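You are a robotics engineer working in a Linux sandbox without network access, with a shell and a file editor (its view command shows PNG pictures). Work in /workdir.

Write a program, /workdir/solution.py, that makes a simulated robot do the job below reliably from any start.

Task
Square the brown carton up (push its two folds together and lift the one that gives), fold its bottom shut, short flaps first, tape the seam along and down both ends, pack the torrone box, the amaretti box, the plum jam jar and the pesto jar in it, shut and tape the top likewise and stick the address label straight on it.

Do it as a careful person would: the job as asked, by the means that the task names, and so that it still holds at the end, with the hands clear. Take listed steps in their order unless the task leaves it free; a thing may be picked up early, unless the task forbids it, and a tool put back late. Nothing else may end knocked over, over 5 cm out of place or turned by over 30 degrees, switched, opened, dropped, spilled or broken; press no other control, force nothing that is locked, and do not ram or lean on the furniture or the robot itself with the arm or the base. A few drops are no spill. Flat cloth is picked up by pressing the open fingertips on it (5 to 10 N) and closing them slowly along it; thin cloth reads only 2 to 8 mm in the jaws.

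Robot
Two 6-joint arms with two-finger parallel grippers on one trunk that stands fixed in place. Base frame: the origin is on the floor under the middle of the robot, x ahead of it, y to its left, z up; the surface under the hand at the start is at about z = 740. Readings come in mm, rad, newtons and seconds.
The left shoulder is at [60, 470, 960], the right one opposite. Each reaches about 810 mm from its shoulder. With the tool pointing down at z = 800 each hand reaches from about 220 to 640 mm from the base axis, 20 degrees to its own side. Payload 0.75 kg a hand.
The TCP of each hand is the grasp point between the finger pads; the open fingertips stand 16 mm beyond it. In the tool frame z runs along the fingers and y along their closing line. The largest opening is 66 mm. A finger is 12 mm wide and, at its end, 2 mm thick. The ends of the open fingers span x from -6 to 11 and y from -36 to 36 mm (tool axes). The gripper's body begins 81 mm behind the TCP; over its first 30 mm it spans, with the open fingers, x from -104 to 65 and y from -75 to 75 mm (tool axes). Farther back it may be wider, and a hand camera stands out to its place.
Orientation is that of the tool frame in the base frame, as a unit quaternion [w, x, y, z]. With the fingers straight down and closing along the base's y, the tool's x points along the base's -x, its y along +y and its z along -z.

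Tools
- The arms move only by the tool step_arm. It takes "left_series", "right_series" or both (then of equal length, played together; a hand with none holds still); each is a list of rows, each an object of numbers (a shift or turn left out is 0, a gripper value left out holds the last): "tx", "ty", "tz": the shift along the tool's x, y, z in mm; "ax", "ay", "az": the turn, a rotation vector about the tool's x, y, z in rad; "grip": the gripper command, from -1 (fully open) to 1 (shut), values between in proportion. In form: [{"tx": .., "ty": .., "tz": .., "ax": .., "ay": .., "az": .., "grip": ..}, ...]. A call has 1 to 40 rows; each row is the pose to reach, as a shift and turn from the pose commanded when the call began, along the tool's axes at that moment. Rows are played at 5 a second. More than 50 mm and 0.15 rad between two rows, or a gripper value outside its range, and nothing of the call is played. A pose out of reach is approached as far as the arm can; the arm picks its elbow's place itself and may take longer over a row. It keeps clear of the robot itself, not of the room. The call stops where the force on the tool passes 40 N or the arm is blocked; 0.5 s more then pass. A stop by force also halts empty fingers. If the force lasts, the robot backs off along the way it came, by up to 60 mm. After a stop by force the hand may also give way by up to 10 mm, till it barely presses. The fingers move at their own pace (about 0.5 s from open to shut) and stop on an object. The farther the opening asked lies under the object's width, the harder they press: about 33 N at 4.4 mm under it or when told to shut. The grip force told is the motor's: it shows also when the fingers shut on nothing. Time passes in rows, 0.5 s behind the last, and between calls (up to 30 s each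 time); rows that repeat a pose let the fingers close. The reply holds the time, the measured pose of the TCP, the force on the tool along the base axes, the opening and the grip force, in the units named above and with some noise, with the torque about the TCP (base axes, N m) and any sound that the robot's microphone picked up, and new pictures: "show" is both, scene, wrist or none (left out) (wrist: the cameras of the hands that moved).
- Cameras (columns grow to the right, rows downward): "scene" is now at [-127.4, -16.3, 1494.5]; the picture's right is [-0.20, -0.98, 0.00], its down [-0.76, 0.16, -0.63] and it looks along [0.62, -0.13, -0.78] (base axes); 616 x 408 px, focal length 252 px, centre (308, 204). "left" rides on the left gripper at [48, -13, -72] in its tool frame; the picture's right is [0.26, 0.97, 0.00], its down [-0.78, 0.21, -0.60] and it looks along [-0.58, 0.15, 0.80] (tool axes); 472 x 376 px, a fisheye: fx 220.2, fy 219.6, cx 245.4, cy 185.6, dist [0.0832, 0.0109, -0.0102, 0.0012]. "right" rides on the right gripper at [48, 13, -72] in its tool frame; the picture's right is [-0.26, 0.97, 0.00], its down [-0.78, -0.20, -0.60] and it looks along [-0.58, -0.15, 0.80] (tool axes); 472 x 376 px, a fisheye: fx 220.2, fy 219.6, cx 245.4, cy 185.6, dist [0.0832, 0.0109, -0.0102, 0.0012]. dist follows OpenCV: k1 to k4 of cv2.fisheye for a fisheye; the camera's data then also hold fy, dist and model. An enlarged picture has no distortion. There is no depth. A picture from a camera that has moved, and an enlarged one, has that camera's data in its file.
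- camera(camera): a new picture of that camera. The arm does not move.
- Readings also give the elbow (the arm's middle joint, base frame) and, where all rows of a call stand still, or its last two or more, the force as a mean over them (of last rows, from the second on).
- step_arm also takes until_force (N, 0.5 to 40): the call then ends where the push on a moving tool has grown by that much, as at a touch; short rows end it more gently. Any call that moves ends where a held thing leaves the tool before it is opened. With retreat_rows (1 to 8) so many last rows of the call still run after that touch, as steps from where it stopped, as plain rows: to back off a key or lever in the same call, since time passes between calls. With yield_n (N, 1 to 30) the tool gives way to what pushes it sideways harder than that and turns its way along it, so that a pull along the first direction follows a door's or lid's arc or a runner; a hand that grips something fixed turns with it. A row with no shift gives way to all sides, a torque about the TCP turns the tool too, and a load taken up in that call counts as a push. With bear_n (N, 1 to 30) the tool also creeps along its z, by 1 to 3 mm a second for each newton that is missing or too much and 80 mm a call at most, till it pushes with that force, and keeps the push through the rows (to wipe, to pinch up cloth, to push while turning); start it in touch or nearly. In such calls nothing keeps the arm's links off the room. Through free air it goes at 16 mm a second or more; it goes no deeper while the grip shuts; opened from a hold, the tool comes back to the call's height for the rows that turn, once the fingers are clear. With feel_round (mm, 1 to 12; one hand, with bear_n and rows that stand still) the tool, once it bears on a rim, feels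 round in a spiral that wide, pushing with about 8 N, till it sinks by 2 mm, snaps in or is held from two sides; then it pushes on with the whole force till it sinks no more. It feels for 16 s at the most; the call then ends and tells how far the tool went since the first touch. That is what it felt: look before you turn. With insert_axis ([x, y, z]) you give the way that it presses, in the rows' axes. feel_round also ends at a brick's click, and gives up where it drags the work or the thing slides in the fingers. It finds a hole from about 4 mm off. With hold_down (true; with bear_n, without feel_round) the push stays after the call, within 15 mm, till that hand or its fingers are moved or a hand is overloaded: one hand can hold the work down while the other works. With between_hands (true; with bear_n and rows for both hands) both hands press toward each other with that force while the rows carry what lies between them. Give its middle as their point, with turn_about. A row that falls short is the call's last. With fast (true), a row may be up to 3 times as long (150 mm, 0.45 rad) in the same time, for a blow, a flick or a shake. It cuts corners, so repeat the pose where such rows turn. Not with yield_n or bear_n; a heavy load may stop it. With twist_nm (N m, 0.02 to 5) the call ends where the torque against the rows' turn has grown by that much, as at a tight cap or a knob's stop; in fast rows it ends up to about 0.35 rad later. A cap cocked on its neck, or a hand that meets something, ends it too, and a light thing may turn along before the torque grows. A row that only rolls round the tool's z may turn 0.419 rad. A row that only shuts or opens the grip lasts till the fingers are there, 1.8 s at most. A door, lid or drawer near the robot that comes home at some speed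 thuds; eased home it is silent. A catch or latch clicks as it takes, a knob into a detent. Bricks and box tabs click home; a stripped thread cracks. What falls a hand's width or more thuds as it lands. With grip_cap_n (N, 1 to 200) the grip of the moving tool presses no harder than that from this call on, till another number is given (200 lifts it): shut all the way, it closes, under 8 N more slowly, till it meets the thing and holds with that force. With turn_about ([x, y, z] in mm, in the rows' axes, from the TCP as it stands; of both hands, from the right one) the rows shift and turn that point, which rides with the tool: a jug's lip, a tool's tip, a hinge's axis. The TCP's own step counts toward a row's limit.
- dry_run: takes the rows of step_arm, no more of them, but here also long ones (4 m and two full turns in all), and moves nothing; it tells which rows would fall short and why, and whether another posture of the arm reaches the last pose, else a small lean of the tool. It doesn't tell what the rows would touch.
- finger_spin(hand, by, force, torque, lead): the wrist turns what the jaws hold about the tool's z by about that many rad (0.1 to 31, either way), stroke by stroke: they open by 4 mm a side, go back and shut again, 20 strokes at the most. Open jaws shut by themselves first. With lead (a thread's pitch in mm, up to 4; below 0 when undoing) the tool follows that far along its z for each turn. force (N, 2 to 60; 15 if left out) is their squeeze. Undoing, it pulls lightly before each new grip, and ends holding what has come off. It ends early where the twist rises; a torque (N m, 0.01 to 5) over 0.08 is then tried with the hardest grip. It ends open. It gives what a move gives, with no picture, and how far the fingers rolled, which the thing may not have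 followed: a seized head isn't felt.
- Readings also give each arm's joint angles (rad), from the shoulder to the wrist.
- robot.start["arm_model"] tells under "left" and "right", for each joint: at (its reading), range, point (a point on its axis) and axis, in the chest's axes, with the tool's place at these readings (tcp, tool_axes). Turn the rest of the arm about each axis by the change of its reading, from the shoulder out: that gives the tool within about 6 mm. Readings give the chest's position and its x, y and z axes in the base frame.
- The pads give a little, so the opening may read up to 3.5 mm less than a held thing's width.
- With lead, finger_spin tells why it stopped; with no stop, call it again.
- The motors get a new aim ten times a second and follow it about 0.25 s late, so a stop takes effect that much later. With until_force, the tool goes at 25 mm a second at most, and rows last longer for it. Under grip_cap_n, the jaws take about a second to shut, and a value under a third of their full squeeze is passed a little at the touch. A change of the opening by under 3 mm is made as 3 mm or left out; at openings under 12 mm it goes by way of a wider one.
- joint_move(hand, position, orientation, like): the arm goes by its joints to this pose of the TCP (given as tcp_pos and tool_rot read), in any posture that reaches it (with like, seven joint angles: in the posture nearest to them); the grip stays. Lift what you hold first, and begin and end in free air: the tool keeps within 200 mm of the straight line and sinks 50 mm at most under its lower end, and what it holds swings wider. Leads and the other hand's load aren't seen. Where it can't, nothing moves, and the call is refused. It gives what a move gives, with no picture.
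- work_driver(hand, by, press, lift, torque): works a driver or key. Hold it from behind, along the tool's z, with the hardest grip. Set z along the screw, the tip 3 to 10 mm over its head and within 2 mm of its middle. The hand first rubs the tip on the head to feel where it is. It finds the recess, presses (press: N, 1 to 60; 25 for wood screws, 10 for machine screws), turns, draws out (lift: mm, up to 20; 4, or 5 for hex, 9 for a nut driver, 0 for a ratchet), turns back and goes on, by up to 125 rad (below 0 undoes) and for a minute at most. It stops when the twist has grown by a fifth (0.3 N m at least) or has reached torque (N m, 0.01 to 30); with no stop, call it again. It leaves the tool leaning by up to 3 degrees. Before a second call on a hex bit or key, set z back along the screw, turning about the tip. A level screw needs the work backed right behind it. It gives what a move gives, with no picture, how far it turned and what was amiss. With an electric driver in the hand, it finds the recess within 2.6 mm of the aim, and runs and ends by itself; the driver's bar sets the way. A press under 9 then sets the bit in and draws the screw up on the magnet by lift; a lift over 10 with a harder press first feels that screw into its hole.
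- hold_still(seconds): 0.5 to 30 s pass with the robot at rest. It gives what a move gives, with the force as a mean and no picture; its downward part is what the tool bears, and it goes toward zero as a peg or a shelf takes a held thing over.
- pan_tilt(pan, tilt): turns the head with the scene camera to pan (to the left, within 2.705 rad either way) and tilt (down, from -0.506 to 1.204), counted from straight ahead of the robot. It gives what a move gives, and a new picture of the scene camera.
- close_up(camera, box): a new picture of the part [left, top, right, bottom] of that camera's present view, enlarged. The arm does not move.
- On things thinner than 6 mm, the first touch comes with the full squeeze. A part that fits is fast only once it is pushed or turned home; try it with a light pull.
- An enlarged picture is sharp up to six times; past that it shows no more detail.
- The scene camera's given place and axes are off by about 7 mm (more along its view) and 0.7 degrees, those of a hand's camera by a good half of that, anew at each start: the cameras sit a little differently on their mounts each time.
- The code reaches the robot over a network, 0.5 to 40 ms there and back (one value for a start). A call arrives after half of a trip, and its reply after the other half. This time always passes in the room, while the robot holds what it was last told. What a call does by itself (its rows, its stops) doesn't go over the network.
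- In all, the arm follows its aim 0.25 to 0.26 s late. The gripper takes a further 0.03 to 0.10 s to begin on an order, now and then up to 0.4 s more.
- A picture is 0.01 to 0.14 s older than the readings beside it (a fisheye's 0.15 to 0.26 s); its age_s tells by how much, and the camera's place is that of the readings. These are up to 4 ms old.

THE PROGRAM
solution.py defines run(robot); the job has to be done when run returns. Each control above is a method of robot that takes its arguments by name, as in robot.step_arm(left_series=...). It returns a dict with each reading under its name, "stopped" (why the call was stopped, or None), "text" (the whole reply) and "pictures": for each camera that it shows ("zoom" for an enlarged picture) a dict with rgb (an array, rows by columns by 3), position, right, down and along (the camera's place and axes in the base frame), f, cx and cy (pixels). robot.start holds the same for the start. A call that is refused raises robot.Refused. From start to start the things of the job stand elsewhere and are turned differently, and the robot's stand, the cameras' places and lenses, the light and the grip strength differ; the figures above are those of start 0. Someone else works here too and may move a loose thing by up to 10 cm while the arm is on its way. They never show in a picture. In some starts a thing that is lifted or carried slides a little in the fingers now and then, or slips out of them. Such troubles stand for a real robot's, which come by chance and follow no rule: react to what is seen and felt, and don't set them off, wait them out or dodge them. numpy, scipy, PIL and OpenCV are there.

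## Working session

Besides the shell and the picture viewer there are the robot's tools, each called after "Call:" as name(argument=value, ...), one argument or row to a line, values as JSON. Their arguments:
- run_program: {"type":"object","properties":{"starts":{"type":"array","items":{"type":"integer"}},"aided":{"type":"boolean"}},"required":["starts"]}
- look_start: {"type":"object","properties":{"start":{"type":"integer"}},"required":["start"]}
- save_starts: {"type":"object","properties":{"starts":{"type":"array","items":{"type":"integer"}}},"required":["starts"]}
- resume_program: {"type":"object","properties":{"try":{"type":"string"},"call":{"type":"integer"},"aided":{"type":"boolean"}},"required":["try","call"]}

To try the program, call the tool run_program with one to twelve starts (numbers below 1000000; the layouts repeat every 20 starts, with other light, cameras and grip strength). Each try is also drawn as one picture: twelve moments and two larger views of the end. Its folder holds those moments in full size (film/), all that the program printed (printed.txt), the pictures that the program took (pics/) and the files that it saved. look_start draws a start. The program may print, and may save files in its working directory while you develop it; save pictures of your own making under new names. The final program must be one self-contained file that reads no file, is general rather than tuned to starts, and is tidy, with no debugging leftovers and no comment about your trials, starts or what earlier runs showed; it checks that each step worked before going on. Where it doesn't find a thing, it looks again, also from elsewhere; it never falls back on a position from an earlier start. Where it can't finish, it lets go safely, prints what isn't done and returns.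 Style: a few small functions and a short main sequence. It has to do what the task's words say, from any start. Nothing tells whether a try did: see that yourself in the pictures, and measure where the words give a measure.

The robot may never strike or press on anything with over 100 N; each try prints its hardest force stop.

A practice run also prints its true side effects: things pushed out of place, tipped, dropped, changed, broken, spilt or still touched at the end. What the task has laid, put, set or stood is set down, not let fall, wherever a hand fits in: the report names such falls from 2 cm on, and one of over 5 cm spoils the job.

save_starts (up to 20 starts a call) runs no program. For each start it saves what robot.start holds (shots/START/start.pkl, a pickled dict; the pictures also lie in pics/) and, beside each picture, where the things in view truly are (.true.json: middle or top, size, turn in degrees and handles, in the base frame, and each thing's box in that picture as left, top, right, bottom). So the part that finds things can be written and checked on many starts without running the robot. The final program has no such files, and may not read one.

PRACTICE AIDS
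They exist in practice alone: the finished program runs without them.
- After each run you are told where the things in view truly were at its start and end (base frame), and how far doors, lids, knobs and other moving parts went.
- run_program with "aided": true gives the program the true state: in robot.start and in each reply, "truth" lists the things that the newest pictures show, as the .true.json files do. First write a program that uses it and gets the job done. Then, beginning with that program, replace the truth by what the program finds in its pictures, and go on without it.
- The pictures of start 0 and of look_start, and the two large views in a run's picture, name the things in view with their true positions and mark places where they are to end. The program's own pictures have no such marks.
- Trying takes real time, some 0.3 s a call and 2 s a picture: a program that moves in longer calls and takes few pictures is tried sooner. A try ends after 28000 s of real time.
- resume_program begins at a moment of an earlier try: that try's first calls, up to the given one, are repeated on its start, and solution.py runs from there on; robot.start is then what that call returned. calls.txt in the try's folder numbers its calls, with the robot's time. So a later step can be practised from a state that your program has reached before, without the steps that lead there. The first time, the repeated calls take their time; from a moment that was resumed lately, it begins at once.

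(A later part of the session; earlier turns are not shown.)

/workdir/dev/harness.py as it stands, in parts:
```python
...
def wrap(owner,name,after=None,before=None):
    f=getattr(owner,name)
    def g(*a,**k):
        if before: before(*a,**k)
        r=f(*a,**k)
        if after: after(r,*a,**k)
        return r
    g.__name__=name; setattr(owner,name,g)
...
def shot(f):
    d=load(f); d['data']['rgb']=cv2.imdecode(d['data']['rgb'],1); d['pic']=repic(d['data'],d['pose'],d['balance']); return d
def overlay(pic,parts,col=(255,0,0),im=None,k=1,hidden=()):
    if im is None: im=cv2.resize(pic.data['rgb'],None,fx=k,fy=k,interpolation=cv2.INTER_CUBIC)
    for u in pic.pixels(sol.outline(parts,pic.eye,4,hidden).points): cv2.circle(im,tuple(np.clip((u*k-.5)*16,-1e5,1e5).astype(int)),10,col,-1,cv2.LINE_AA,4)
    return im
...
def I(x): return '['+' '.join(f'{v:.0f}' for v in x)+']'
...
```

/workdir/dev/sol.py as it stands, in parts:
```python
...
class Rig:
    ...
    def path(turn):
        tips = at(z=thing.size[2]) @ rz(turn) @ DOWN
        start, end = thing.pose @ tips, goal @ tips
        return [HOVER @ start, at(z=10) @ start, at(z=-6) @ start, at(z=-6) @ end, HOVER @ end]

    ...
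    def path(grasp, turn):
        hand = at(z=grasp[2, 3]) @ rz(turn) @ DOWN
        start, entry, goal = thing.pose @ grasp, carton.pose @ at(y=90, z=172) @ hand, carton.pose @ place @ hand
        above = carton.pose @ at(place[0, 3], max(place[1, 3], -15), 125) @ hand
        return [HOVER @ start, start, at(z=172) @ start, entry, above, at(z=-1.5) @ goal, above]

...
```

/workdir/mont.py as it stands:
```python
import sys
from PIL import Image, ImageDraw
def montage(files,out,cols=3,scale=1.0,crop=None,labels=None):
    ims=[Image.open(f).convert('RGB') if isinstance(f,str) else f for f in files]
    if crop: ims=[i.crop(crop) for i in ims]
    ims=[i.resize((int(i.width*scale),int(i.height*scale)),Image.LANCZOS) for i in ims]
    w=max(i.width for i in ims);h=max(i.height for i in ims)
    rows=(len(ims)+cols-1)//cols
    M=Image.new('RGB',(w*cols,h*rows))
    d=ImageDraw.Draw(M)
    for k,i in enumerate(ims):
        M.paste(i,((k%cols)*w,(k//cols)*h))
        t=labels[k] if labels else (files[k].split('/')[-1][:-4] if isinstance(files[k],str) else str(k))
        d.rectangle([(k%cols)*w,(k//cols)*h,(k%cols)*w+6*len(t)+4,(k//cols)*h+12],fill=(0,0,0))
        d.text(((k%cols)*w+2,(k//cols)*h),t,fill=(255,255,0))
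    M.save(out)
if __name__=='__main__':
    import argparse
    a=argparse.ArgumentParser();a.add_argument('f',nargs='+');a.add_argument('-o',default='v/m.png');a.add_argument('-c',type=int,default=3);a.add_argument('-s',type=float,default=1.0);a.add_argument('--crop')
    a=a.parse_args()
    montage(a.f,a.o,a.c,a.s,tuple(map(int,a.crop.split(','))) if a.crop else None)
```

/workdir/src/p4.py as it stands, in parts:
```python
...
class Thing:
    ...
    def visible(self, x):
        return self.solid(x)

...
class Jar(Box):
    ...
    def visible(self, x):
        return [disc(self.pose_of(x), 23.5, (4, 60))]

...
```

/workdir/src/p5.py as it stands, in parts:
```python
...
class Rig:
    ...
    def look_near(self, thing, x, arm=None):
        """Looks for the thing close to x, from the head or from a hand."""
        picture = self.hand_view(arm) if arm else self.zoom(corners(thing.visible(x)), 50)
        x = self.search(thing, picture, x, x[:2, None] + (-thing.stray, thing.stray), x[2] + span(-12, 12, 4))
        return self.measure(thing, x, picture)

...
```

```bash
cd /workdir; cat dev/ov.py; cat src/p3.py
```

```text
"""ov.py cols scale RUN:N[:thing].. : shots with the outline of the things as believed before the picture -> v/a.png"""
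import sys; sys.path[:0]=['/workdir/dev','/workdir']
from harness import *
from mont import montage
from PIL import Image
ims=[]
for a in sys.argv[3:]:
    run,n,*w=a.split(':'); d=shot(glob.glob(f'/workdir/runs/{run if run[-1]=="/" else run+"*/"}shots/{int(n):04d}.pkl')[0]); rig=d['rig']; im=d['data']['rgb'].copy()
    for th in (rig.carton,rig.gun,rig.label,*rig.goods):
        if th.x is not None and any(th.name.startswith(k) for k in w): overlay(d['pic'],th.visible(th.x),im=im)
    ims.append(Image.fromarray(im))
montage(ims,'/workdir/v/a.png',int(sys.argv[1]),float(sys.argv[2]),labels=sys.argv[3:])
# -------------------------------------------------------------------------------------------------------- vision

TABLE_COLOUR = vec(120, 148, 168)
Edges = namedtuple('Edges', 'owner local points outward outer')


class Style(namedtuple('Style', 'inside outside step inner_reach', defaults=(None, 4, 0))):
    """How a thing looks: its colours, those beside it (None: any other), the spacing of points on its outline,
    and within what reach the edges between its own parts are trusted."""

    def around(self, colour):
        return self.outside(colour) if self.outside else anything(colour) & ~self.inside(colour)


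def warmth(colour):
    return np.log((colour[..., 0] + 6) / (colour[..., 2] + 6))


def greenness(colour):
    return np.log((colour[..., 1] + 6) / np.sqrt((colour[..., 0] + 6) * (colour[..., 2] + 6)))


def is_table(colour):
    return (np.abs(warmth(colour) + 0.44) < 0.26) & (greenness(colour) > -0.02) & (colour[..., 2] > 60)


def off_table(colour):
    return anything(colour) & ~is_table(colour)


def is_card(colour):
    return (np.abs(warmth(colour) - 0.62) < 0.38) & (greenness(colour) > -0.05) & (colour[..., 0] > 40)


def is_lit_card(colour):
    return is_card(colour) | (warmth(colour) > 0.08) & (colour[..., 0] > 200)


def is_red(colour):
    return (warmth(colour) > 0.45) & (greenness(colour) < -0.2 * warmth(colour))


def is_orange(colour):
    least = np.where(colour[..., 0] > 215, 0.27, 0.5)
    return (warmth(colour) > least) & (np.abs(greenness(colour)) < 0.25 * warmth(colour))


def is_blue(colour):
    return (warmth(colour) < -0.25) & (greenness(colour) < -0.02) & (colour[..., 2] > 60)


def is_white(colour):
    return (np.abs(warmth(colour) - 0.05) < 0.2) & (colour.min(-1) > 140)


def is_lid(colour):
    return (warmth(colour) > -0.16) & (colour[..., 1] > 70)


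def is_metal(colour):
    return is_lid(colour) & ~is_orange(colour)


def is_jar(colour):
    return off_table(colour) & ~is_orange(colour) & ~is_blue(colour)


def anything(colour):
    return np.isfinite(colour[..., 0])


class Picture:
    """A picture with its camera's place; fix corrects the place that the robot told."""

    def __init__(self, data, fix, balance=1.0):
        self.data, self.balance = data, balance
        self.told = axes(data['right'], data['down'], data['along'], data['position'])
        self.pose = fix @ self.told

    @cached_property
    def image(self):
        return cv2.GaussianBlur((self.data['rgb'] * self.balance).astype(np.float32), (0, 0), 0.7)

    @property
    def eye(self):
        return self.pose[:3, 3]

    def pixels(self, points):
        x, y, z = np.moveaxis((points - self.eye) @ self.pose[:3, :3], -1, 0)
        data, scale = self.data, 1 / np.maximum(z, 1e-3)
        if data.get('model') == 'fisheye':
            radius = np.hypot(x, y) + 1e-9
            angle = np.minimum(np.arctan2(radius, z), 1.5)
            scale = angle * np.polyval([*data['dist'][::-1], 1], angle ** 2) / radius
        return np.stack([data['cx'] + data['f'] * x * scale, data['cy'] + data.get('fy', data['f']) * y * scale], -1)

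    def colours(self, points):
        """The colours at which a table of points is seen; NaN outside the picture."""
        pixels = (self.pixels(points) - 0.5).astype(np.float32)
        return cv2.remap(self.image, pixels, None, cv2.INTER_LINEAR, borderValue=(np.nan,) * 3)

    def from_above(self, xs, ys, z=TABLE):
        return self.colours(np.stack(np.broadcast_arrays(xs[:, None], ys, z), -1))


@cache
def prism(sides):
    """Face normals of the prism whose faces lie at distance 1, and its edges with the two faces of each."""
    angles = np.arange(sides) * 2 * np.pi / sides
    normals = np.r_[np.c_[np.cos(angles), np.sin(angles), 0 * angles], [(0, 0, 1), (0, 0, -1)]]
    corners = apply(rz(180 / sides), normals[:sides]) / np.cos(np.pi / sides)
    top, bottom, edges = corners + (0, 0, 1), corners - (0, 0, 1), []
    for i in range(sides):
        edges += [(top[i - 1], top[i], i, sides), (bottom[i - 1], bottom[i], i, sides + 1),
                  (top[i], bottom[i], i, (i + 1) % sides)]
    return normals, edges


def first_hit(eye, points, parts):
    """Share of the way from the eye to each point at which a part is first met; inf where none is."""
    hit = np.full(len(points), np.inf)
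    for pose, half, sides in parts:
        faces = pose[:3, :3] / half @ prism(sides)[0].T
        slope = (points - eye) @ faces + 1e-12
        share = (1 - (eye - pose[:3, 3]) @ faces) / slope
        near, far = np.where(slope < 0, share, 0).max(1), np.where(slope > 0, share, np.inf).min(1)
        hit = np.where(near < far, np.minimum(hit, near), hit)
    return hit


def in_front(parts, eye):
    """Small copies of the parts close to the eye, which cover the same pixels."""
    return [Part(at(*0.9 * (eye - pose[:3, 3])) @ pose, 0.1 * half, sides) for pose, half, sides in parts]


def on_parts(parts, owner, local):
    poses = vec(*(part.pose for part in parts))[owner]
    return np.einsum('nij,nj->ni', poses[:, :3, :3], local) + poses[:, :3, 3]


def outline(parts, eye, step, hidden_by=()):
    """Visible points on the parts' outlines; outer marks those with none of the parts behind them."""
    found = []
    for number, (pose, half, sides) in enumerate(parts):
        normals, edges = prism(sides)
        view = apply(inv(pose), eye)
        facing = normals @ (view / half) > 1
        for a, b, one, other in edges:
            a, b = a * half, b * half
            if facing[one] != facing[other] and (sides > 4 or norm(b - a) > 6):
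                count = 1 + int(norm(b - a) / step)
                out = unit(np.cross(b - a, a - view))
                out = pose[:3, :3] @ out * np.sign(out @ a)
                found += [(number, a + (b - a) * (i + 0.5) / count, out) for i in range(count)]
    owner, local, outward = map(np.array, zip(*found))
    points = on_parts(parts, owner, local)
    hit = first_hit(eye, points + 0.3 * outward, parts)
    outer = np.isinf(hit) & np.isinf(first_hit(eye, points + 5 * outward, parts))
    seen = (hit > 1) & (first_hit(eye, points, hidden_by) > 1)
    return Edges(owner[seen], local[seen], points[seen], outward[seen], outer[seen])


def colour_steps(picture, edges, reach, style):
    """For each edge point the offset in mm and the strength of the sharpest fitting colour step within reach."""
    check(len(edges.points), 'a thing is hidden')
    quarter = np.median(norm(edges.points - picture.eye, axis=1)) / picture.data['f'] / 4
    count = 10 + int(max(6, reach / quarter))
    offsets = np.arange(-count, count + 1) * quarter
    colours = picture.colours(edges.points[:, None] + offsets[:, None] * edges.outward[:, None])
    within, beyond = colours[:, :-20], colours[:, 20:]
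    strength = np.sum((colours[:, 7:-13] - colours[:, 13:-7]) * unit(within - beyond + 1e-3), 2)
    fitting = style.inside(within) & np.where(edges.outer[:, None], style.around(beyond), style.inside(beyond))
    strength = np.where(fitting & np.isfinite(strength), strength, 0)
    return offsets[10:-10][strength.argmax(1)], strength.max(1)


def edge_planes(picture, parts, reach, style, hidden_by=()):
    """The edges found near the parts' outline, each as the normal of a plane through the camera, in its axes."""
    edges = outline(parts, picture.eye, style.step, hidden_by)
    offset, strength = colour_steps(picture, edges, reach, style)
    good = (strength > 4) & (edges.outer | (reach < style.inner_reach))
    rays = edges.points - picture.eye
    normals = edges.outward - rays * (offset / np.sum(rays ** 2, 1))[:, None]
    return edges.owner[good], edges.local[good], normals[good] @ picture.pose[:3, :3]


def plane_misses(pose, parts, owner, local, normals):
    return np.sum((on_parts(parts, owner, local) - pose[:3, 3]) @ pose[:3, :3] * normals, 1)


def robust_solve(misses, x, prior, spread, scale):
    """A few Gauss-Newton steps in which misses beyond scale count less and less."""
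    for _ in range(3):
        now = misses(x)
        slopes = vec(*(misses(x + nudge) - now for nudge in 0.01 * np.eye(len(x)))) / 0.01
        weighted = slopes / (1 + (now / scale) ** 2)
        x = x - np.linalg.solve(weighted @ slopes.T + np.diag(spread ** -2.0),
                                weighted @ now + (x - prior) / spread ** 2)
    return x


def fit(shape, x, spread, pictures, style, hidden_by, reaches=(14, 7, 3.5, 2.5)):
    """Fits shape(x) to the edges in the pictures; returns x and the share of its visible outline that is confirmed."""
    def misses(x):
        parts = shape(x)
        return np.concatenate([plane_misses(picture.pose, parts, *planes) for picture, planes in zip(pictures, found)])

    prior = x
    for reach in reaches:
        found = [edge_planes(picture, shape(x), reach, style, hidden_by) for picture in pictures]
        x = robust_solve(misses, x, prior, spread, reach / 4)
    confirmed, expected = 0, 0
    for picture in pictures:
        edges = outline(shape(x), picture.eye, style.step, hidden_by)
        offset, strength = colour_steps(picture, edges, 4, style)
        confirmed += np.sum(edges.outer & (strength > 4) & (np.abs(offset) < 2.5))
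        expected += np.sum(edges.outer & anything(picture.colours(edges.points[None])[0]))
    return x, confirmed / max(expected, 25)


def sweep(picture, thing, trials, places):
    """Tries the thing in each trial state at all these places; returns the state that suits the picture best."""
    options, style = [], thing.rough_style
    for trial in trials:
        x = np.r_[places.mean(0), trial]
        edges = outline(thing.visible(x), picture.eye, 2 * style.step, thing.screens(x))
        if not edges.outer.any():
            continue
        points, outward = edges.points[edges.outer], edges.outward[edges.outer] * style.step
        moved = points + np.c_[places - places.mean(0), np.zeros(len(places))][:, None]
        score = np.mean([style.inside(picture.colours(moved - margin * outward))
                         & style.around(picture.colours(moved + margin * outward)) for margin in (0.75, 1.75)], (0, 2))
        x = np.r_[places[score.argmax()], trial]
        options.append((score.max() + thing.merit(x, picture), x))
    return max(options, key=lambda option: option[0])[1]
```

```bash
cd /workdir; ls runs/098_start204/shots | tr '\n' ' ' | cut -c1-700; echo; sed -n 125,160p runs/098_start204/calls.txt | cut -c1-100
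```

```text
0003.pkl 0004.pkl 0005.pkl 0006.pkl 0007.pkl 0008.pkl 0009.pkl 0012.pkl 0015.pkl 0018.pkl 0021.pkl 0025.pkl 0030.pkl 0033.pkl 0036.pkl 0039.pkl 0042.pkl 0046.pkl 0050.pkl 0055.pkl 0058.pkl 0061.pkl 0064.pkl 0067.pkl 0070.pkl 0073.pkl 0076.pkl 0079.pkl 0082.pkl 0086.pkl 0089.pkl 0091.pkl 0093.pkl 0094.pkl 0095.pkl 0096.pkl 0097.pkl 0098.pkl 0099.pkl 0100.pkl 0101.pkl 0102.pkl 0103.pkl 0104.pkl 0105.pkl 0106.pkl 0107.pkl 0108.pkl 0110.pkl 0114.pkl 0119.pkl 0135.pkl 0136.pkl 0140.pkl 0147.pkl 0151.pkl 0158.pkl 0162.pkl 0169.pkl 0173.pkl 0180.pkl 0184.pkl 0197.pkl 0198.pkl 0202.pkl 0209.pkl 0213.pkl 0220.pkl 0224.pkl 0231.pkl 0235.pkl 0242.pkl 0246.pkl 0259.pkl 0260.pkl 0264.pkl 0269.pkl 0283.pk

125 121.7 s step_arm
126 122.4 s step_arm
127 123.1 s step_arm
128 123.8 s step_arm
129 124.5 s step_arm
130 125.2 s step_arm
131 125.9 s step_arm
132 126.8 s step_arm
133 128.1 s step_arm
134 129.2 s hold_still
135 129.2 s camera
136 129.7 s close_up
137 131.4 s step_arm
138 133.2 s joint_move
139 134.2 s hold_still
140 134.2 s camera
141 135.0 s step_arm
142 137.3 s step_arm
143 138.2 s step_arm
144 140.5 s step_arm
145 142.0 s joint_move
146 143.2 s joint_move
147 143.2 s close_up
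148 144.7 s step_arm
149 146.4 s joint_move
150 147.4 s hold_still
151 147.4 s camera
152 148.2 s step_arm
153 150.5 s step_arm
154 151.4 s step_arm
155 153.7 s step_arm
156 155.3 s joint_move
157 156.6 s joint_move
158 156.6 s close_up
159 157.8 s step_arm
160 159.5 s joint_move
```

```bash
cd /workdir; cat > dev/look.py <<'E'
"""look.py cols scale RUN:N:thing.. : repeats look_near on shots; before in yellow, after in red -> v/a.png"""
import sys; sys.path[:0]=['/workdir/dev','/workdir']
from harness import *
from mont import montage
from PIL import Image
ims=[]; share=[0]; wrap(sol,'fit',lambda r,*a,**k:share.__setitem__(0,r))
for a in sys.argv[3:]:
    run,n,w=a.split(':'); d=shot(glob.glob(f'/workdir/runs/{run}/shots/{int(n):04d}.pkl')[0]); rig=d['rig']; pic=d['pic']; im=d['data']['rgb'].copy()
    th=next(t for t in (rig.carton,rig.gun,rig.label,*rig.goods) if t.name.startswith(w)); x0=th.x.copy(); rig.hand_view=rig.zoom=lambda *a:pic
    ok=rig.look_near(th,x0); x=share[0][0]; overlay(pic,th.visible(x0),(255,255,0),im=im); overlay(pic,th.visible(x),im=im)
    print(a,I(x0),'->',I(x),ok,'%.2f'%share[0][1]); ims.append(Image.fromarray(im))
montage(ims,'/workdir/v/a.png',int(sys.argv[1]),float(sys.argv[2]),labels=[a.split('start')[1] for a in sys.argv[3:]])
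E
python3 dev/look.py 3 1 098_start204:{136,140,147,151,260,264}:torr
```

```text
098_start204:136:torr [312 146 -89] -> [312 146 -89] True 0.93
098_start204:140:torr [312 146 -89] -> [313 106 -89] True 0.63
098_start204:147:torr [313 106 -89] -> [312 146 -89] True 0.93
098_start204:151:torr [312 146 -89] -> [313 106 -89] True 0.64
098_start204:260:torr [314 106 -89] -> [312 146 -89] True 0.93
098_start204:264:torr [312 146 -89] -> [313 146 -89] True 0.72
```

View /workdir/v/a.png

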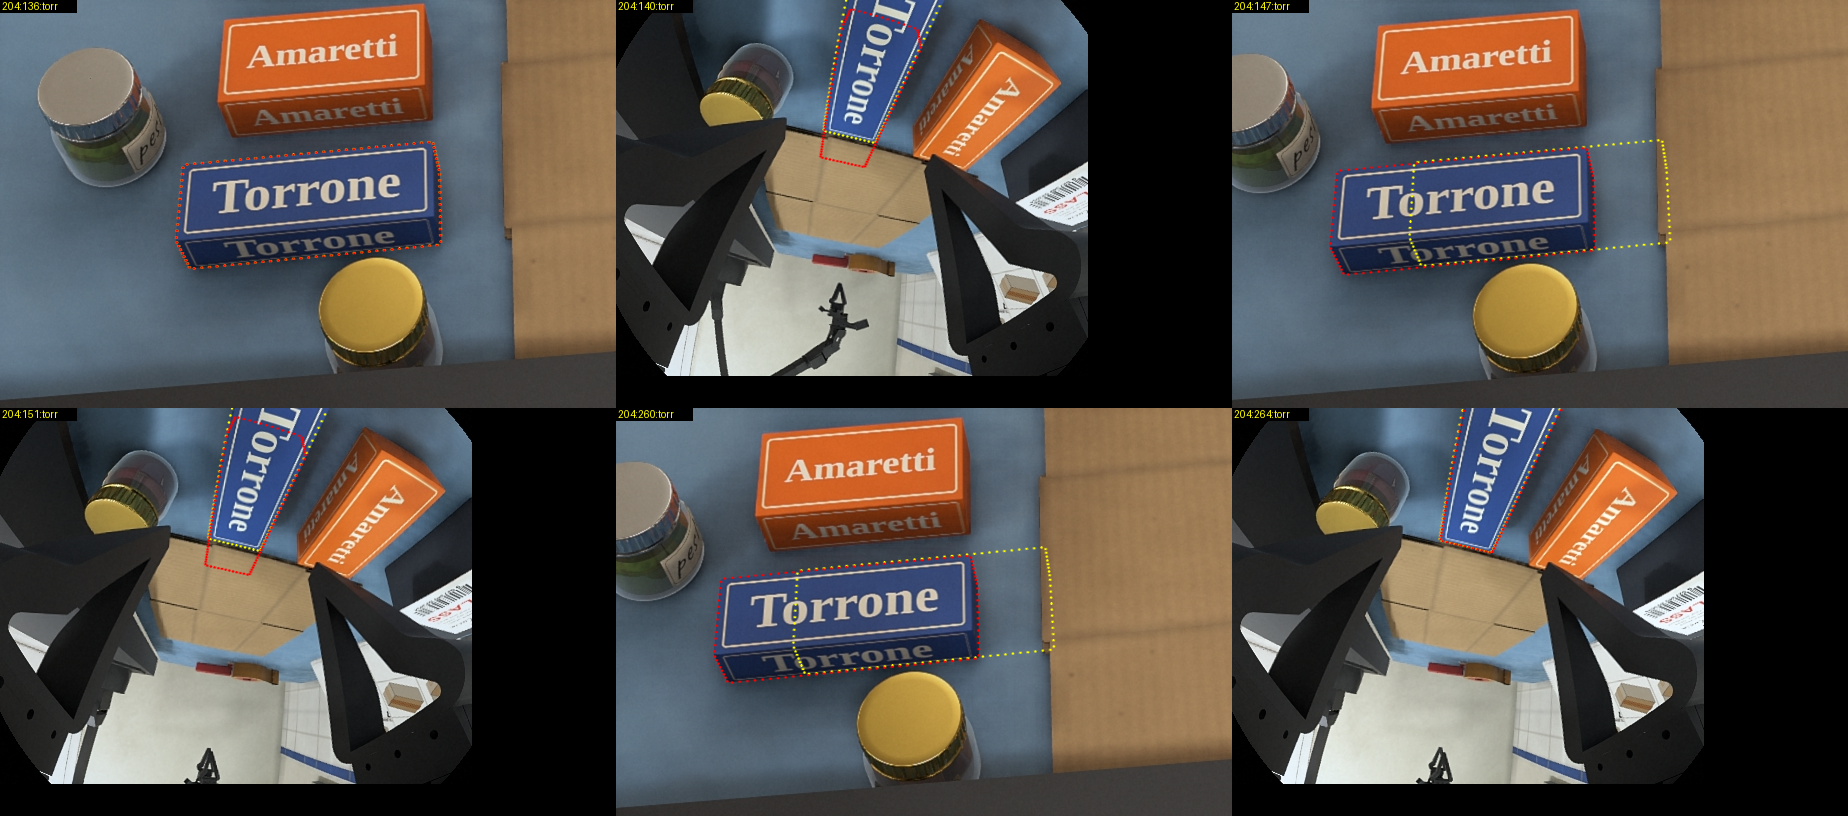

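```bash
cd /workdir; diff state/src_094/p3.py src/p3.py; python3 dev/look.py 4 0.85 098_start218:{140:torr,261:amar,304:amar,664:amar,676:amar} 098_start217:592:amar 098_start220:141:torr 098_start212:144:torr 098_start214:143:torr 098_start216:{173,184}:plum 098_start213:681:pesto
```

```text
221,223c221,223
< def sweep(picture, shape, trials, places, style, merit=lambda x, picture: 0):
<     """Tries the shape in each trial state at all these places; returns the state in which its outline suits best."""
<     options = []
---
> def sweep(picture, thing, trials, places):
>     """Tries the thing in each trial state at all these places; returns the state that suits the picture best."""
>     options, style = [], thing.rough_style
225c225,228
<         edges = outline(shape(np.r_[places.mean(0), trial]), picture.eye, 2 * style.step)
---
>         x = np.r_[places.mean(0), trial]
>         edges = outline(thing.visible(x), picture.eye, 2 * style.step, thing.screens(x))
>         if not edges.outer.any():
>             continue
231c234
<         options.append((score.max() + merit(x, picture), x))
---
>         options.append((score.max() + thing.merit(x, picture), x))
098_start218:140:torr [410 248 85] -> [413 277 85] False 0.44
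098_start218:261:amar [497 249 -80] -> [506 189 -76] False 0.12
098_start218:304:amar [280 460 90] -> [280 457 92] False 0.32
098_start218:664:amar [278 462 90] -> [213 437 90] False 0.00
098_start218:676:amar [278 462 90] -> [278 458 90] False 0.44
098_start217:592:amar [325 400 0] -> [364 341 14] False 0.34
098_start220:141:torr [370 232 -90] -> [412 242 -82] False 0.35
098_start212:144:torr [418 98 -84] -> [434 124 -83] True 0.83
098_start214:143:torr [359 196 -88] -> [325 173 -90] True 0.75
098_start216:173:plum [229 9 0 0] -> [247 63 -0 0] False 0.03
098_start216:184:plum [294 -1 -0 0] -> [329 -1 0 0] True 1.00
098_start213:681:pesto [446 432 -0 0] -> [370 416 -0 0] False 0.40
```

View /workdir/v/a.png

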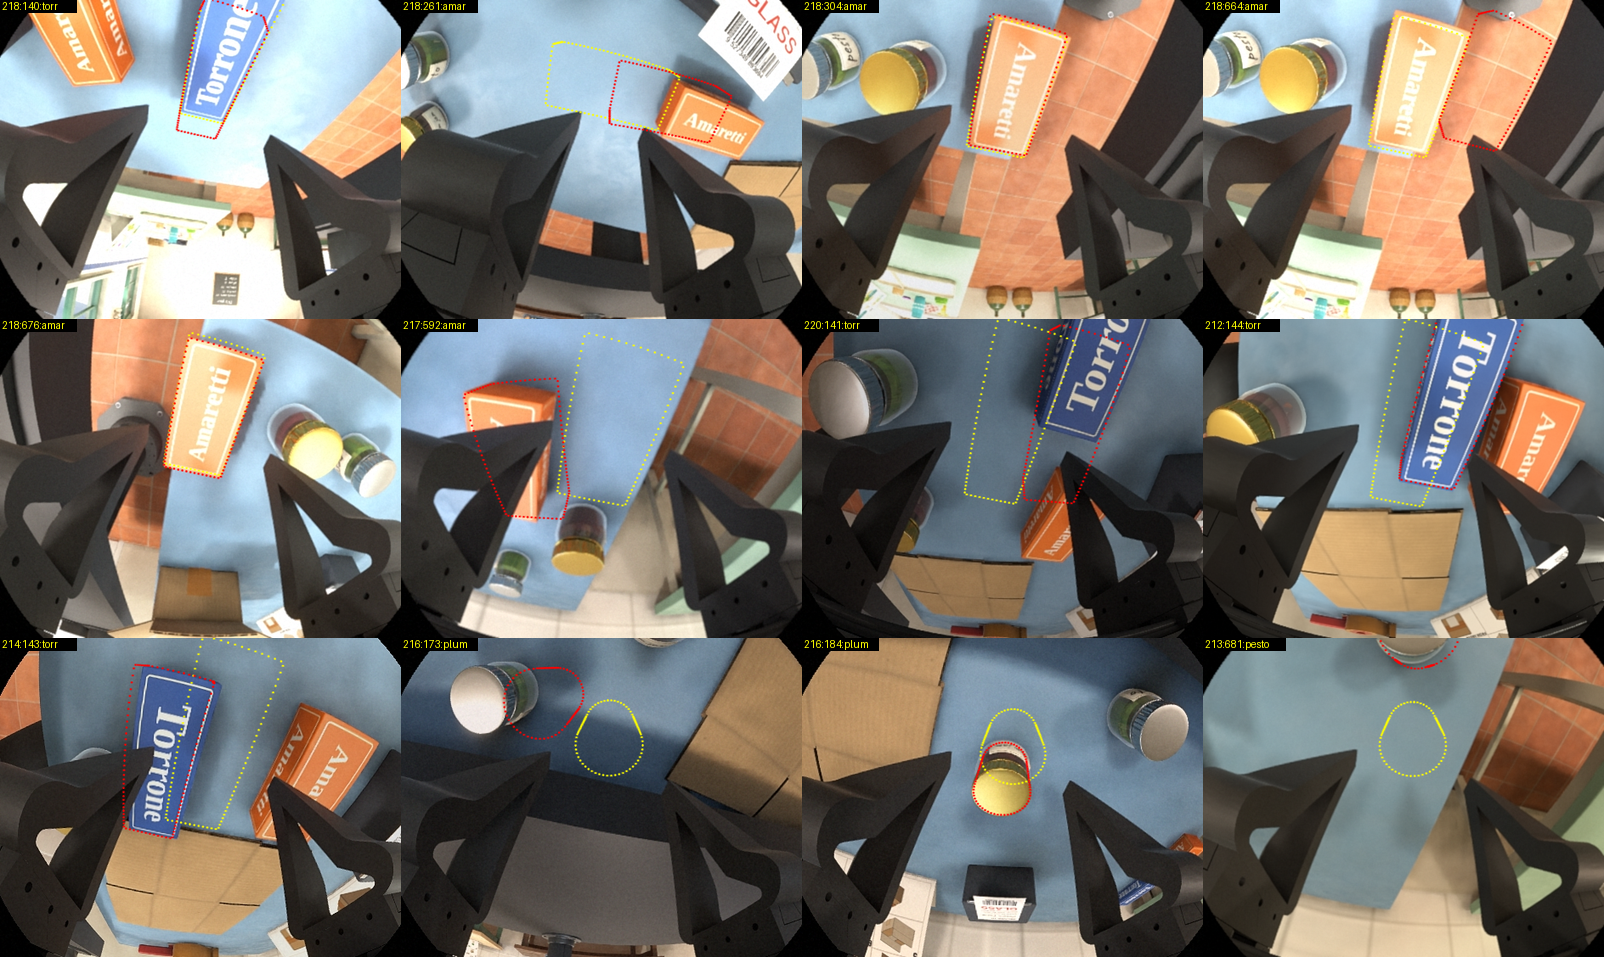

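```bash
cd /workdir; sed -n '/== 8 call/,$p' runs/098_start219/say.txt | cut -c1-150 | head -8; ls runs/098_start219/shots | tail -22 | tr '\n' ' '; echo; sed -n '/== 19 call/,$p' runs/098_start221/say.txt | cut -c1-150 | head; ls runs/098_start221/shots | tail -24 | tr '\n' ' '; sed -n 245,330p src/p4.py
```

```text
== 8 call 478 t 638 real 1475
== 9 call 511 t 692 real 1602
   RETRY 536 'the flaps spring back') spread_long_flaps:1578 bend:1565
   RETRY 545 'the right arm cannot reach its work') spread_long_flaps:1578 bend:1556 travel:1056
   RETRY 554 'the right arm cannot reach its work') spread_long_flaps:1578 bend:1556 travel:1056
   RETRY 563 'the right arm cannot reach its work') spread_long_flaps:1578 bend:1556 travel:1056
   RETRY 572 'the right arm cannot reach its work') spread_long_flaps:1578 bend:1556 travel:1056
FAIL 10 Trouble('the right arm cannot reach its work') call 578 @insist:2214 spread_long_flaps:1578 bend:1556 travel:1056 check:26
0453.pkl 0463.pkl 0464.pkl 0471.pkl 0472.pkl 0475.pkl 0477.pkl 0479.pkl 0485.pkl 0492.pkl 0502.pkl 0507.pkl 0510.pkl 0512.pkl 0513.pkl 0521.pkl 0536.pkl 0543.pkl 0552.pkl 0561.pkl 0570.pkl 0579.pkl 
== 19 call 697 t 967 real 2238
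   tape 797 [7 6 67 61 25 35 39 40 39 39 37 37 33]
 * 798 after 20 C   l[394 478 1026]F[2 -0 0] r[403 -473 1026]F[6 -0 2]
== 20 call 799 t 1131 real 2590
== 21 call 842 t 1185 real 2700
   843 head carton MISS 0.17 [399 -171 21 93 87 89 91 90]  
   RETRY 846 'the label does not lie straight on the carton') g:67 check_label:2162
   RETRY 854 'the label does not lie straight on the carton') g:67 check_label:2162
   RETRY 862 'the label does not lie straight on the carton') g:67 check_label:2162
   RETRY 870 'the label does not lie straight on the carton') g:67 check_label:2162
0784.pkl 0785.pkl 0792.pkl 0793.pkl 0796.pkl 0798.pkl 0800.pkl 0801.pkl 0806.pkl 0817.pkl 0818.pkl 0843.pkl 0844.pkl 0845.pkl 0846.pkl 0853.pkl 0854.pkl 0861.pkl 0862.pkl 0869.pkl 0870.pkl 0877.pkl 0878.pkl 0885.pkl         red, tape = red < np.minimum(tape, plate), tape < np.minimum(red, plate)
        return (2 * np.sum(red & is_red(colours)) / (np.sum(red | is_red(colours)) + 20)
                + np.sum(tape & is_orange(colours)) / (np.sum(tape) + 20))

    def shows_enough(self, x, picture, share):
        """The hub alone does not tell which way the gun points."""
        handle = apply(self.frame(x), grid(span(-295, -175, 5), [HANDLE[1, 3]], [0]))
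        return share >= self.enough and is_red(picture.colours(handle[None])).sum() > 4

    @staticmethod
    def red_parts(frame, sides=(1,)):
        return [*(disc(frame @ HUB, 37, side * vec(24, 24.5)) for side in sides),
                block(frame, (-295, -166), (23, 44), (-18, 18))]

    @staticmethod
    def dull_parts(frame):
        return [disc(frame @ HUB, 54.5, (-23.5, 23.5)), disc(frame, 12, (-25, 25)),
                block(frame, (-70, 0), (-5, 45), (-29, -25)), block(frame, (-180, -70), (10, 76), (-29, -25))]


class Carton(Thing):
    """x goes on with the angle of its walls and those of its four upper flaps, counted inward from straight up.

    Lying, its place is the middle of the wall underneath; standing, it is its own middle, with y along the seam.
    loose names the flaps that have been bent since they were last seen, strips counts the runs of tape on top.
    """
    name = 'carton'
    turns = span(-48, 48, 6)
    region = (260, 560), (-380, 80)
    enough = 0.45
    stance, strips = 'flat', 0

    def first_guess(self):
        return vec(0, 0, 0, 2, 0, 0, 0, 0)

    @property
    def style(self):
        return Style(is_card, is_table, 8, 4) if self.stance in ('flat', 'lying') else Style(is_lit_card, None, 8, 4)

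    @property
    def spread(self):
        walls, flaps = {'flat': (1e-3, 1e-3), 'lying': (5, 1e-3)}.get(self.stance, (0.7, 3))
        return vec(30, 30, 15, walls, *[flaps] * 4)

    def trials(self, x, turns):
        return grid(turns, span(6, 86, 10) if self.stance == 'lying' else [x[3]],
                    *([x[4 + wall], *[-60, 0, 50] * (wall in self.loose)] for wall in range(4)))

    def with_flaps_read(self, x, picture, hidden_by):
        """x with each loose flap at the angle at which its free edges show best."""
        def score(wall, angle):
            others = self.solid(np.r_[x[:4 + wall], angle, x[5 + wall:]])
            edges = outline([others.pop(3 * wall + 1)], picture.eye, 6, hidden_by + others)
            edges = Edges(*(values[edges.local[:, 2] > 8 - FLAP / 2] for values in edges))
            strengths = colour_steps(picture, edges, 3, Style(is_lit_card, anything))[1] if len(edges.points) else []
            expected = (2 if wall in (NEAR, FAR) else 5) * (abs(angle - x[4 + wall]) < 6)
            return np.minimum(strengths, 20).sum() / (len(strengths) + 10) + expected

        x = x.copy()
        for wall in self.loose:
            x[4 + wall] = max(span(-80, 92 if wall in (NEAR, FAR) else 120, 4), key=partial(score, wall))
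        return x

    def middle(self, x):
        if self.stance in ('flat', 'lying'):
            return spot(*x[:3]) @ at(z=CARD) @ rx(-x[3]) @ at(y=-WIDTH / 2) @ rx(x[3]) @ ry(-90)
        return spot(*x[:3]) @ at(z=LONG_WALL + (FLAP if self.stance == 'inverted' else CARD / 2))

    def walls(self, x):
        """For each wall its half length and height, and its frame: x along it, y inward, z up."""
        side = apply(rz(x[3]), (0, -WIDTH / 2, 0))
        corners = [vec(0, end * LENGTH / 2, 0) + way * side for end, way in ((1, -1), (-1, -1), (-1, 1), (1, 1))]
        return [(norm(b - a) / 2, height, self.middle(x) @ at(*(a + b) / 2) @ rz(np.degrees(
            np.arctan2(*(b - a)[1::-1]))) @ at(y=-CARD / 2))
            for (a, b), height in zip(pairwise(corners + corners[:1]), [LONG_WALL, SHORT_WALL] * 2)]

    def solid(self, x):
        parts, card = [], (-CARD / 2, CARD / 2)
        for (length, height, frame), angle in zip(self.walls(x), x[4:]):
            below = 90 if self.stance == 'upright' else 0
            parts += [block(frame, (-length - 1.5, length + 1.5), card, (-height, height))]
            parts += [block(hinge, (1.5 - length, length - 1.5), card, (0, FLAP)) for hinge in (
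                frame @ at(z=height) @ rx(-angle), frame @ ry(180) @ at(z=height) @ rx(-below))]
        return parts
```

```bash
cd /workdir; python3 dev/ov.py 4 0.72 098_start219/:{502,510,521,536}:carton 098_start221/:{796,798,801,817,818,843,845,846}:carton; python3 - <<'E'
import sys; sys.path[:0]=['/workdir/dev']
from harness import *
for run,ns in (('098_start219',(502,507,510,512,513,521,536,543)),('098_start221',(800,801,806,817,818,843,844,845,846))):
    for n in ns:
        d=shot(f'runs/{run}/shots/{n:04d}.pkl'); print(run[-3:],n,I(d['rig'].carton.x),I(d['rig'].packing_place[:2,3]))
E
```

```text
219 502 [329 20 1 87 90 90 88 90] [325 17]
219 507 [325 17 0 93 0 0 0 0] [325 17]
219 510 [325 17 0 93 0 0 0 0] [325 17]
219 512 [335 22 2 93 1 -0 -2 0] [325 17]
219 513 [335 22 1 93 1 -0 -3 1] [325 17]
219 521 [335 22 1 93 1 -0 -3 1] [325 17]
219 536 [335 22 2 93 -61 -1 -61 0] [325 17]
219 543 [358 -17 20 92 -25 2 -23 -1] [325 17]
221 800 [369 -201 33 93 90 90 92 90] [344 28]
221 801 [369 -201 33 92 89 89 92 90] [344 28]
221 806 [369 -201 33 92 89 89 92 90] [344 28]
221 817 [369 -201 33 92 89 89 92 90] [344 28]
221 818 [369 -201 33 92 89 89 92 90] [344 28]
221 843 [369 -201 33 93 87 89 91 90] [344 28]
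221 844 [369 -201 33 93 87 89 91 90] [344 28]
221 845 [369 -201 33 93 87 89 91 90] [344 28]
221 846 [358 -64 26 92 88 90 91 90] [344 28]
```

View /workdir/v/a.png

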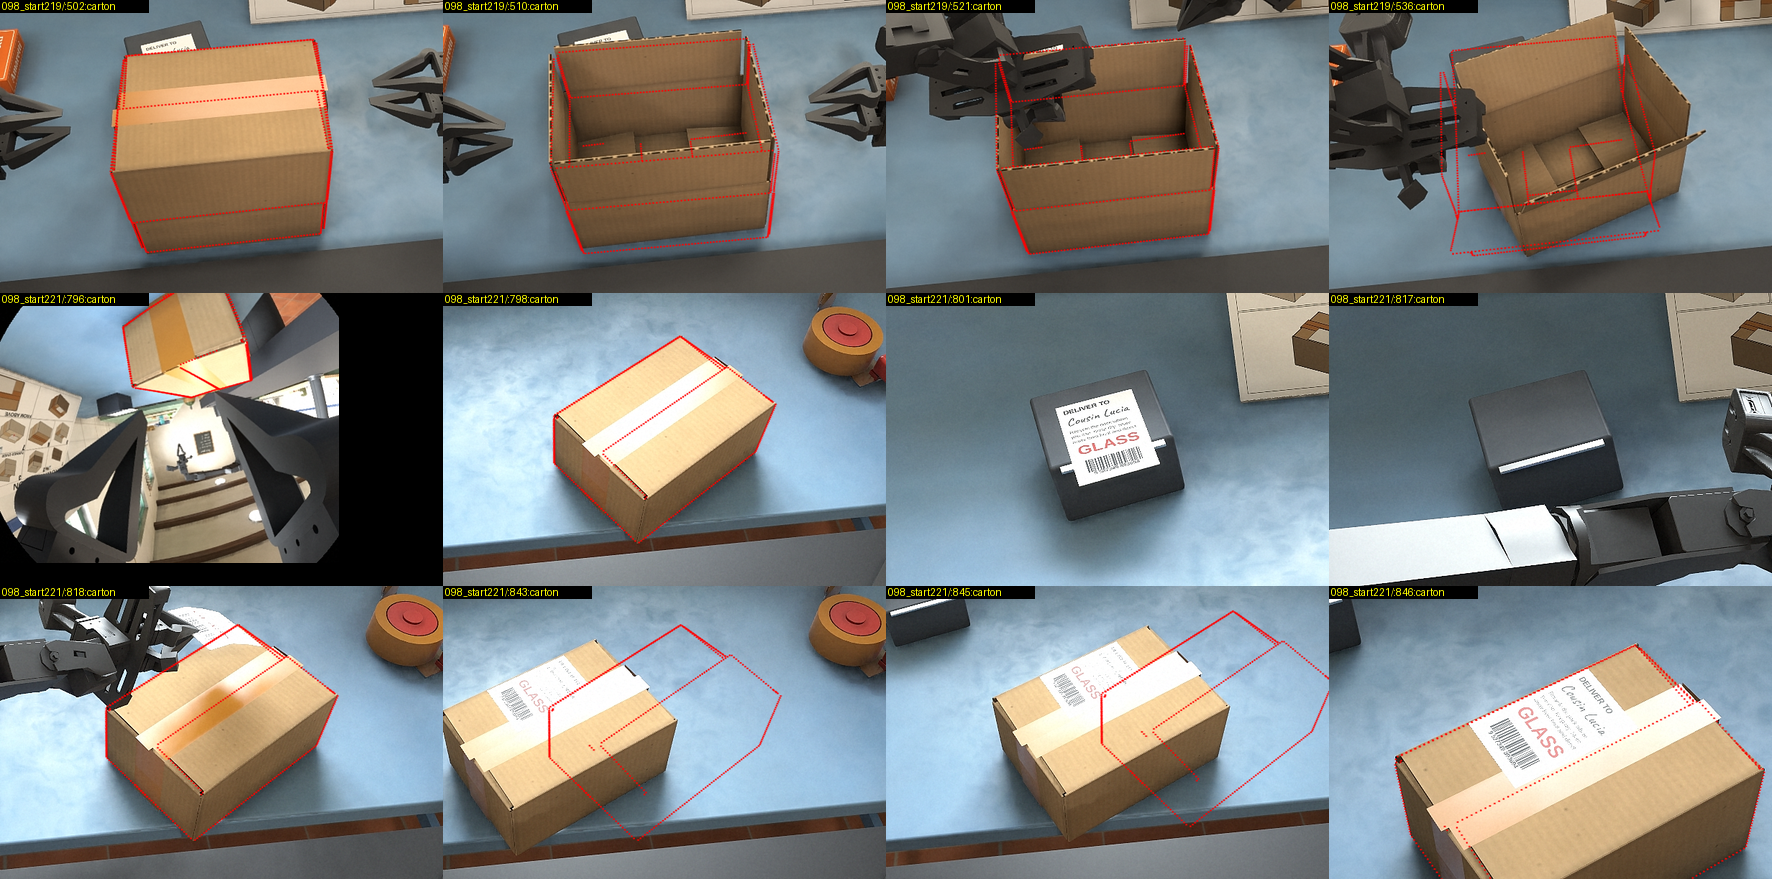

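```bash
cd /workdir; cat dev/calls.py; python3 dev/calls.py 098_start221 818 843 | cut -c1-170; echo; python3 dev/calls.py 098_start219 521 536 | cut -c1-170;  echo; python3 dev/calls.py 098_start220 $(grep '== 9 ' runs/098_start220/say.txt | awk '{print $4+10, $4+25}') | cut -c1-170
```

```text
"""calls.py RUN FROM TO [arms] : believed fingertip places, forces and widths after each call"""
import sys; sys.path.insert(0,'/workdir/dev')
from harness import *
from sol import *
run=glob.glob('/workdir/runs/'+sys.argv[1])[0]; a,b=int(sys.argv[2]),int(sys.argv[3]); which=sys.argv[4] if len(sys.argv)>4 else 'lr'
rig=load(sorted(glob.glob(run+'/shots/*.pkl'))[-1])['rig']
for n,name,kw,d in readlog(run):
    if a<=n<=b:
        out=f"{n} {name[:6]}"
        if 'left_joint angles' in d:
            for arm in rig.arms:
                if arm.name[0] in which and (arm.name+'_series' in kw or kw.get('hand')==arm.name or name=='hold_still' or 'a' in which):
                    arm.read(d); out+=f" {arm.name[0]}{len(kw.get(arm.name+'_series',[]))}{I(arm.pose[:3,3])} F{I(d[arm.name+'_wrist_force'])} w{arm.width:.0f}"
        print(out,'STOP' if d.get('stopped') else '',d.get('sound','') or '')
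818 close_  
819 step_a l2[391 -158 932] F[1 -2 2] w0  
820 step_a l1[391 -157 928] F[-0 -2 3] w0  
821 step_a l1[391 -156 928] F[-1 2 -0] w0  
822 step_a l5[389 -152 901] F[-2 6 2] w0  
823 step_a l1[389 -152 899] F[-2 3 4] w0  
824 step_a l7[382 -146 866] F[4 -4 4] w0  
825 step_a l2[383 -146 866] F[1 -3 5] w0  
826 step_a l1[382 -144 863] F[3 -3 5] w1  
827 step_a r4[424 -213 873] F[0 -1 2] w36  
828 step_a r1[424 -213 871] F[-6 -4 -0] w36  
829 step_a r1[427 -212 874] F[-3 -2 -2] w36  
830 step_a r4[429 -211 858] F[-1 -4 18] w36  
831 step_a l1[382 -143 860] F[3 -5 6] w9  
832 step_a l9[361 -105 861] F[11 -19 -6] w9  
833 step_a l3[307 -44 917] F[5 -8 -5] w10  
834 step_a r7[414 -191 849] F[0 0 3] w36  
835 step_a r7[404 -171 856] F[-0 -3 14] w37  
836 step_a r7[394 -155 858] F[-0 -3 18] w37  
837 step_a r7[382 -135 858] F[-3 -2 13] w36  
838 step_a r7[460 -260 974] F[-8 -2 -2] w36  
839 joint_ l0[551 327 1042] F[-1 0 -4] w10  
840 joint_ l0[397 477 1027] F[0 1 -4] w10  
841 joint_ r0[403 -472 1026] F[6 0 1] w36  
842 hold_s l0[398 477 1028] F[0 -2 -3] w10 r0[403 -472 1026] F[6 -0 2] w36  
843 close_  

521 close_  
522 step_a l5[283 -13 912] F[-1 7 -0] w0 r5[393 -2 911] F[-6 -6 2] w0  
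523 step_a l1[280 -15 915] F[-0 5 -1] w0 r1[393 -1 912] F[4 2 -3] w0  
524 step_a l1[280 -16 915] F[2 -5 1] w0 r1[391 -2 914] F[7 8 -1] w0  
525 step_a l2[270 -12 914] F[4 -8 -1] w0 r2[398 3 918] F[-9 -6 1] w0  
526 step_a l3[257 -12 915] F[3 7 -0] w0 r3[412 3 919] F[-11 -6 1] w0  
527 step_a l3[240 -14 911] F[4 7 1] w0 r3[435 -3 919] F[-12 -3 2] w0  
528 step_a l2[228 -13 904] F[8 -4 5] w0 r2[452 -9 909] F[-14 -4 2] w0  
529 step_a l2[192 -22 897] F[2 -0 5] w0 r2[472 -18 905] F[-2 1 4] w0  
530 step_a l2[189 -15 879] F[0 -2 3] w0 r2[486 -27 892] F[-1 -1 7] w0  
531 step_a l2[194 -16 864] F[-1 -1 2] w0 r2[491 -21 888] F[4 -1 15] w0  
532 step_a l2[194 -17 849] F[2 -1 2] w0 r2[495 -15 891] F[16 4 22] w0  
533 step_a l2[194 -15 832] F[-0 -1 2] w0 r2[477 -7 898] F[15 7 26] w0  
534 hold_s l0[194 -14 830] F[-0 1 2] w0 r0[471 -3 897] F[10 5 25] w0  
535 step_a l17[225 114 990] F[1 -6 0] w0 r17[441 -139 996] F[9 4 -1] w0  
536 close_  

497 close_  
498 step_a l5[278 -11 912] F[-3 8 -1] w0 r5[391 -7 912] F[-6 -5 1] w0  
499 step_a l1[279 -13 912] F[-2 8 -0] w0 r1[390 -4 912] F[-5 -5 1] w0  
500 step_a r1[390 -4 915] F[-6 -4 -0] w0  
501 step_a l2[271 -13 916] F[6 -8 -1] w0 r2[399 0 917] F[-8 -6 0] w0  
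502 step_a l2[256 -13 917] F[2 7 0] w0 r2[410 -1 918] F[-10 -4 1] w0  
503 step_a l3[239 -13 914] F[4 6 0] w0 r3[433 -6 916] F[-7 1 3] w0  
504 step_a l2[221 -15 910] F[6 -2 5] w0 r2[450 -13 908] F[-13 -4 2] w0  
505 step_a l2[199 -17 899] F[3 -2 6] w0 r2[466 -19 901] F[-11 -2 4] w0  
506 step_a l2[195 -15 888] F[4 -1 7] w0 r2[477 -21 886] F[-10 -4 4] w0  
507 step_a l2[189 -16 873] F[2 -1 7] w0 r2[482 -21 875] F[-7 -2 5] w0  
508 step_a l2[187 -16 857] F[1 -2 7] w0 r2[482 -23 859] F[1 2 6] w0  
509 step_a l2[188 -15 841] F[-1 -2 8] w0 r2[481 -23 844] F[2 1 6] w0  
510 hold_s l0[188 -16 841] F[-1 -0 9] w0 r0[480 -24 840] F[1 -0 4] w0  
511 step_a l16[229 113 994] F[3 -6 1] w0 r16[440 -143 992] F[8 3 -0] w0  
512 close_  
```

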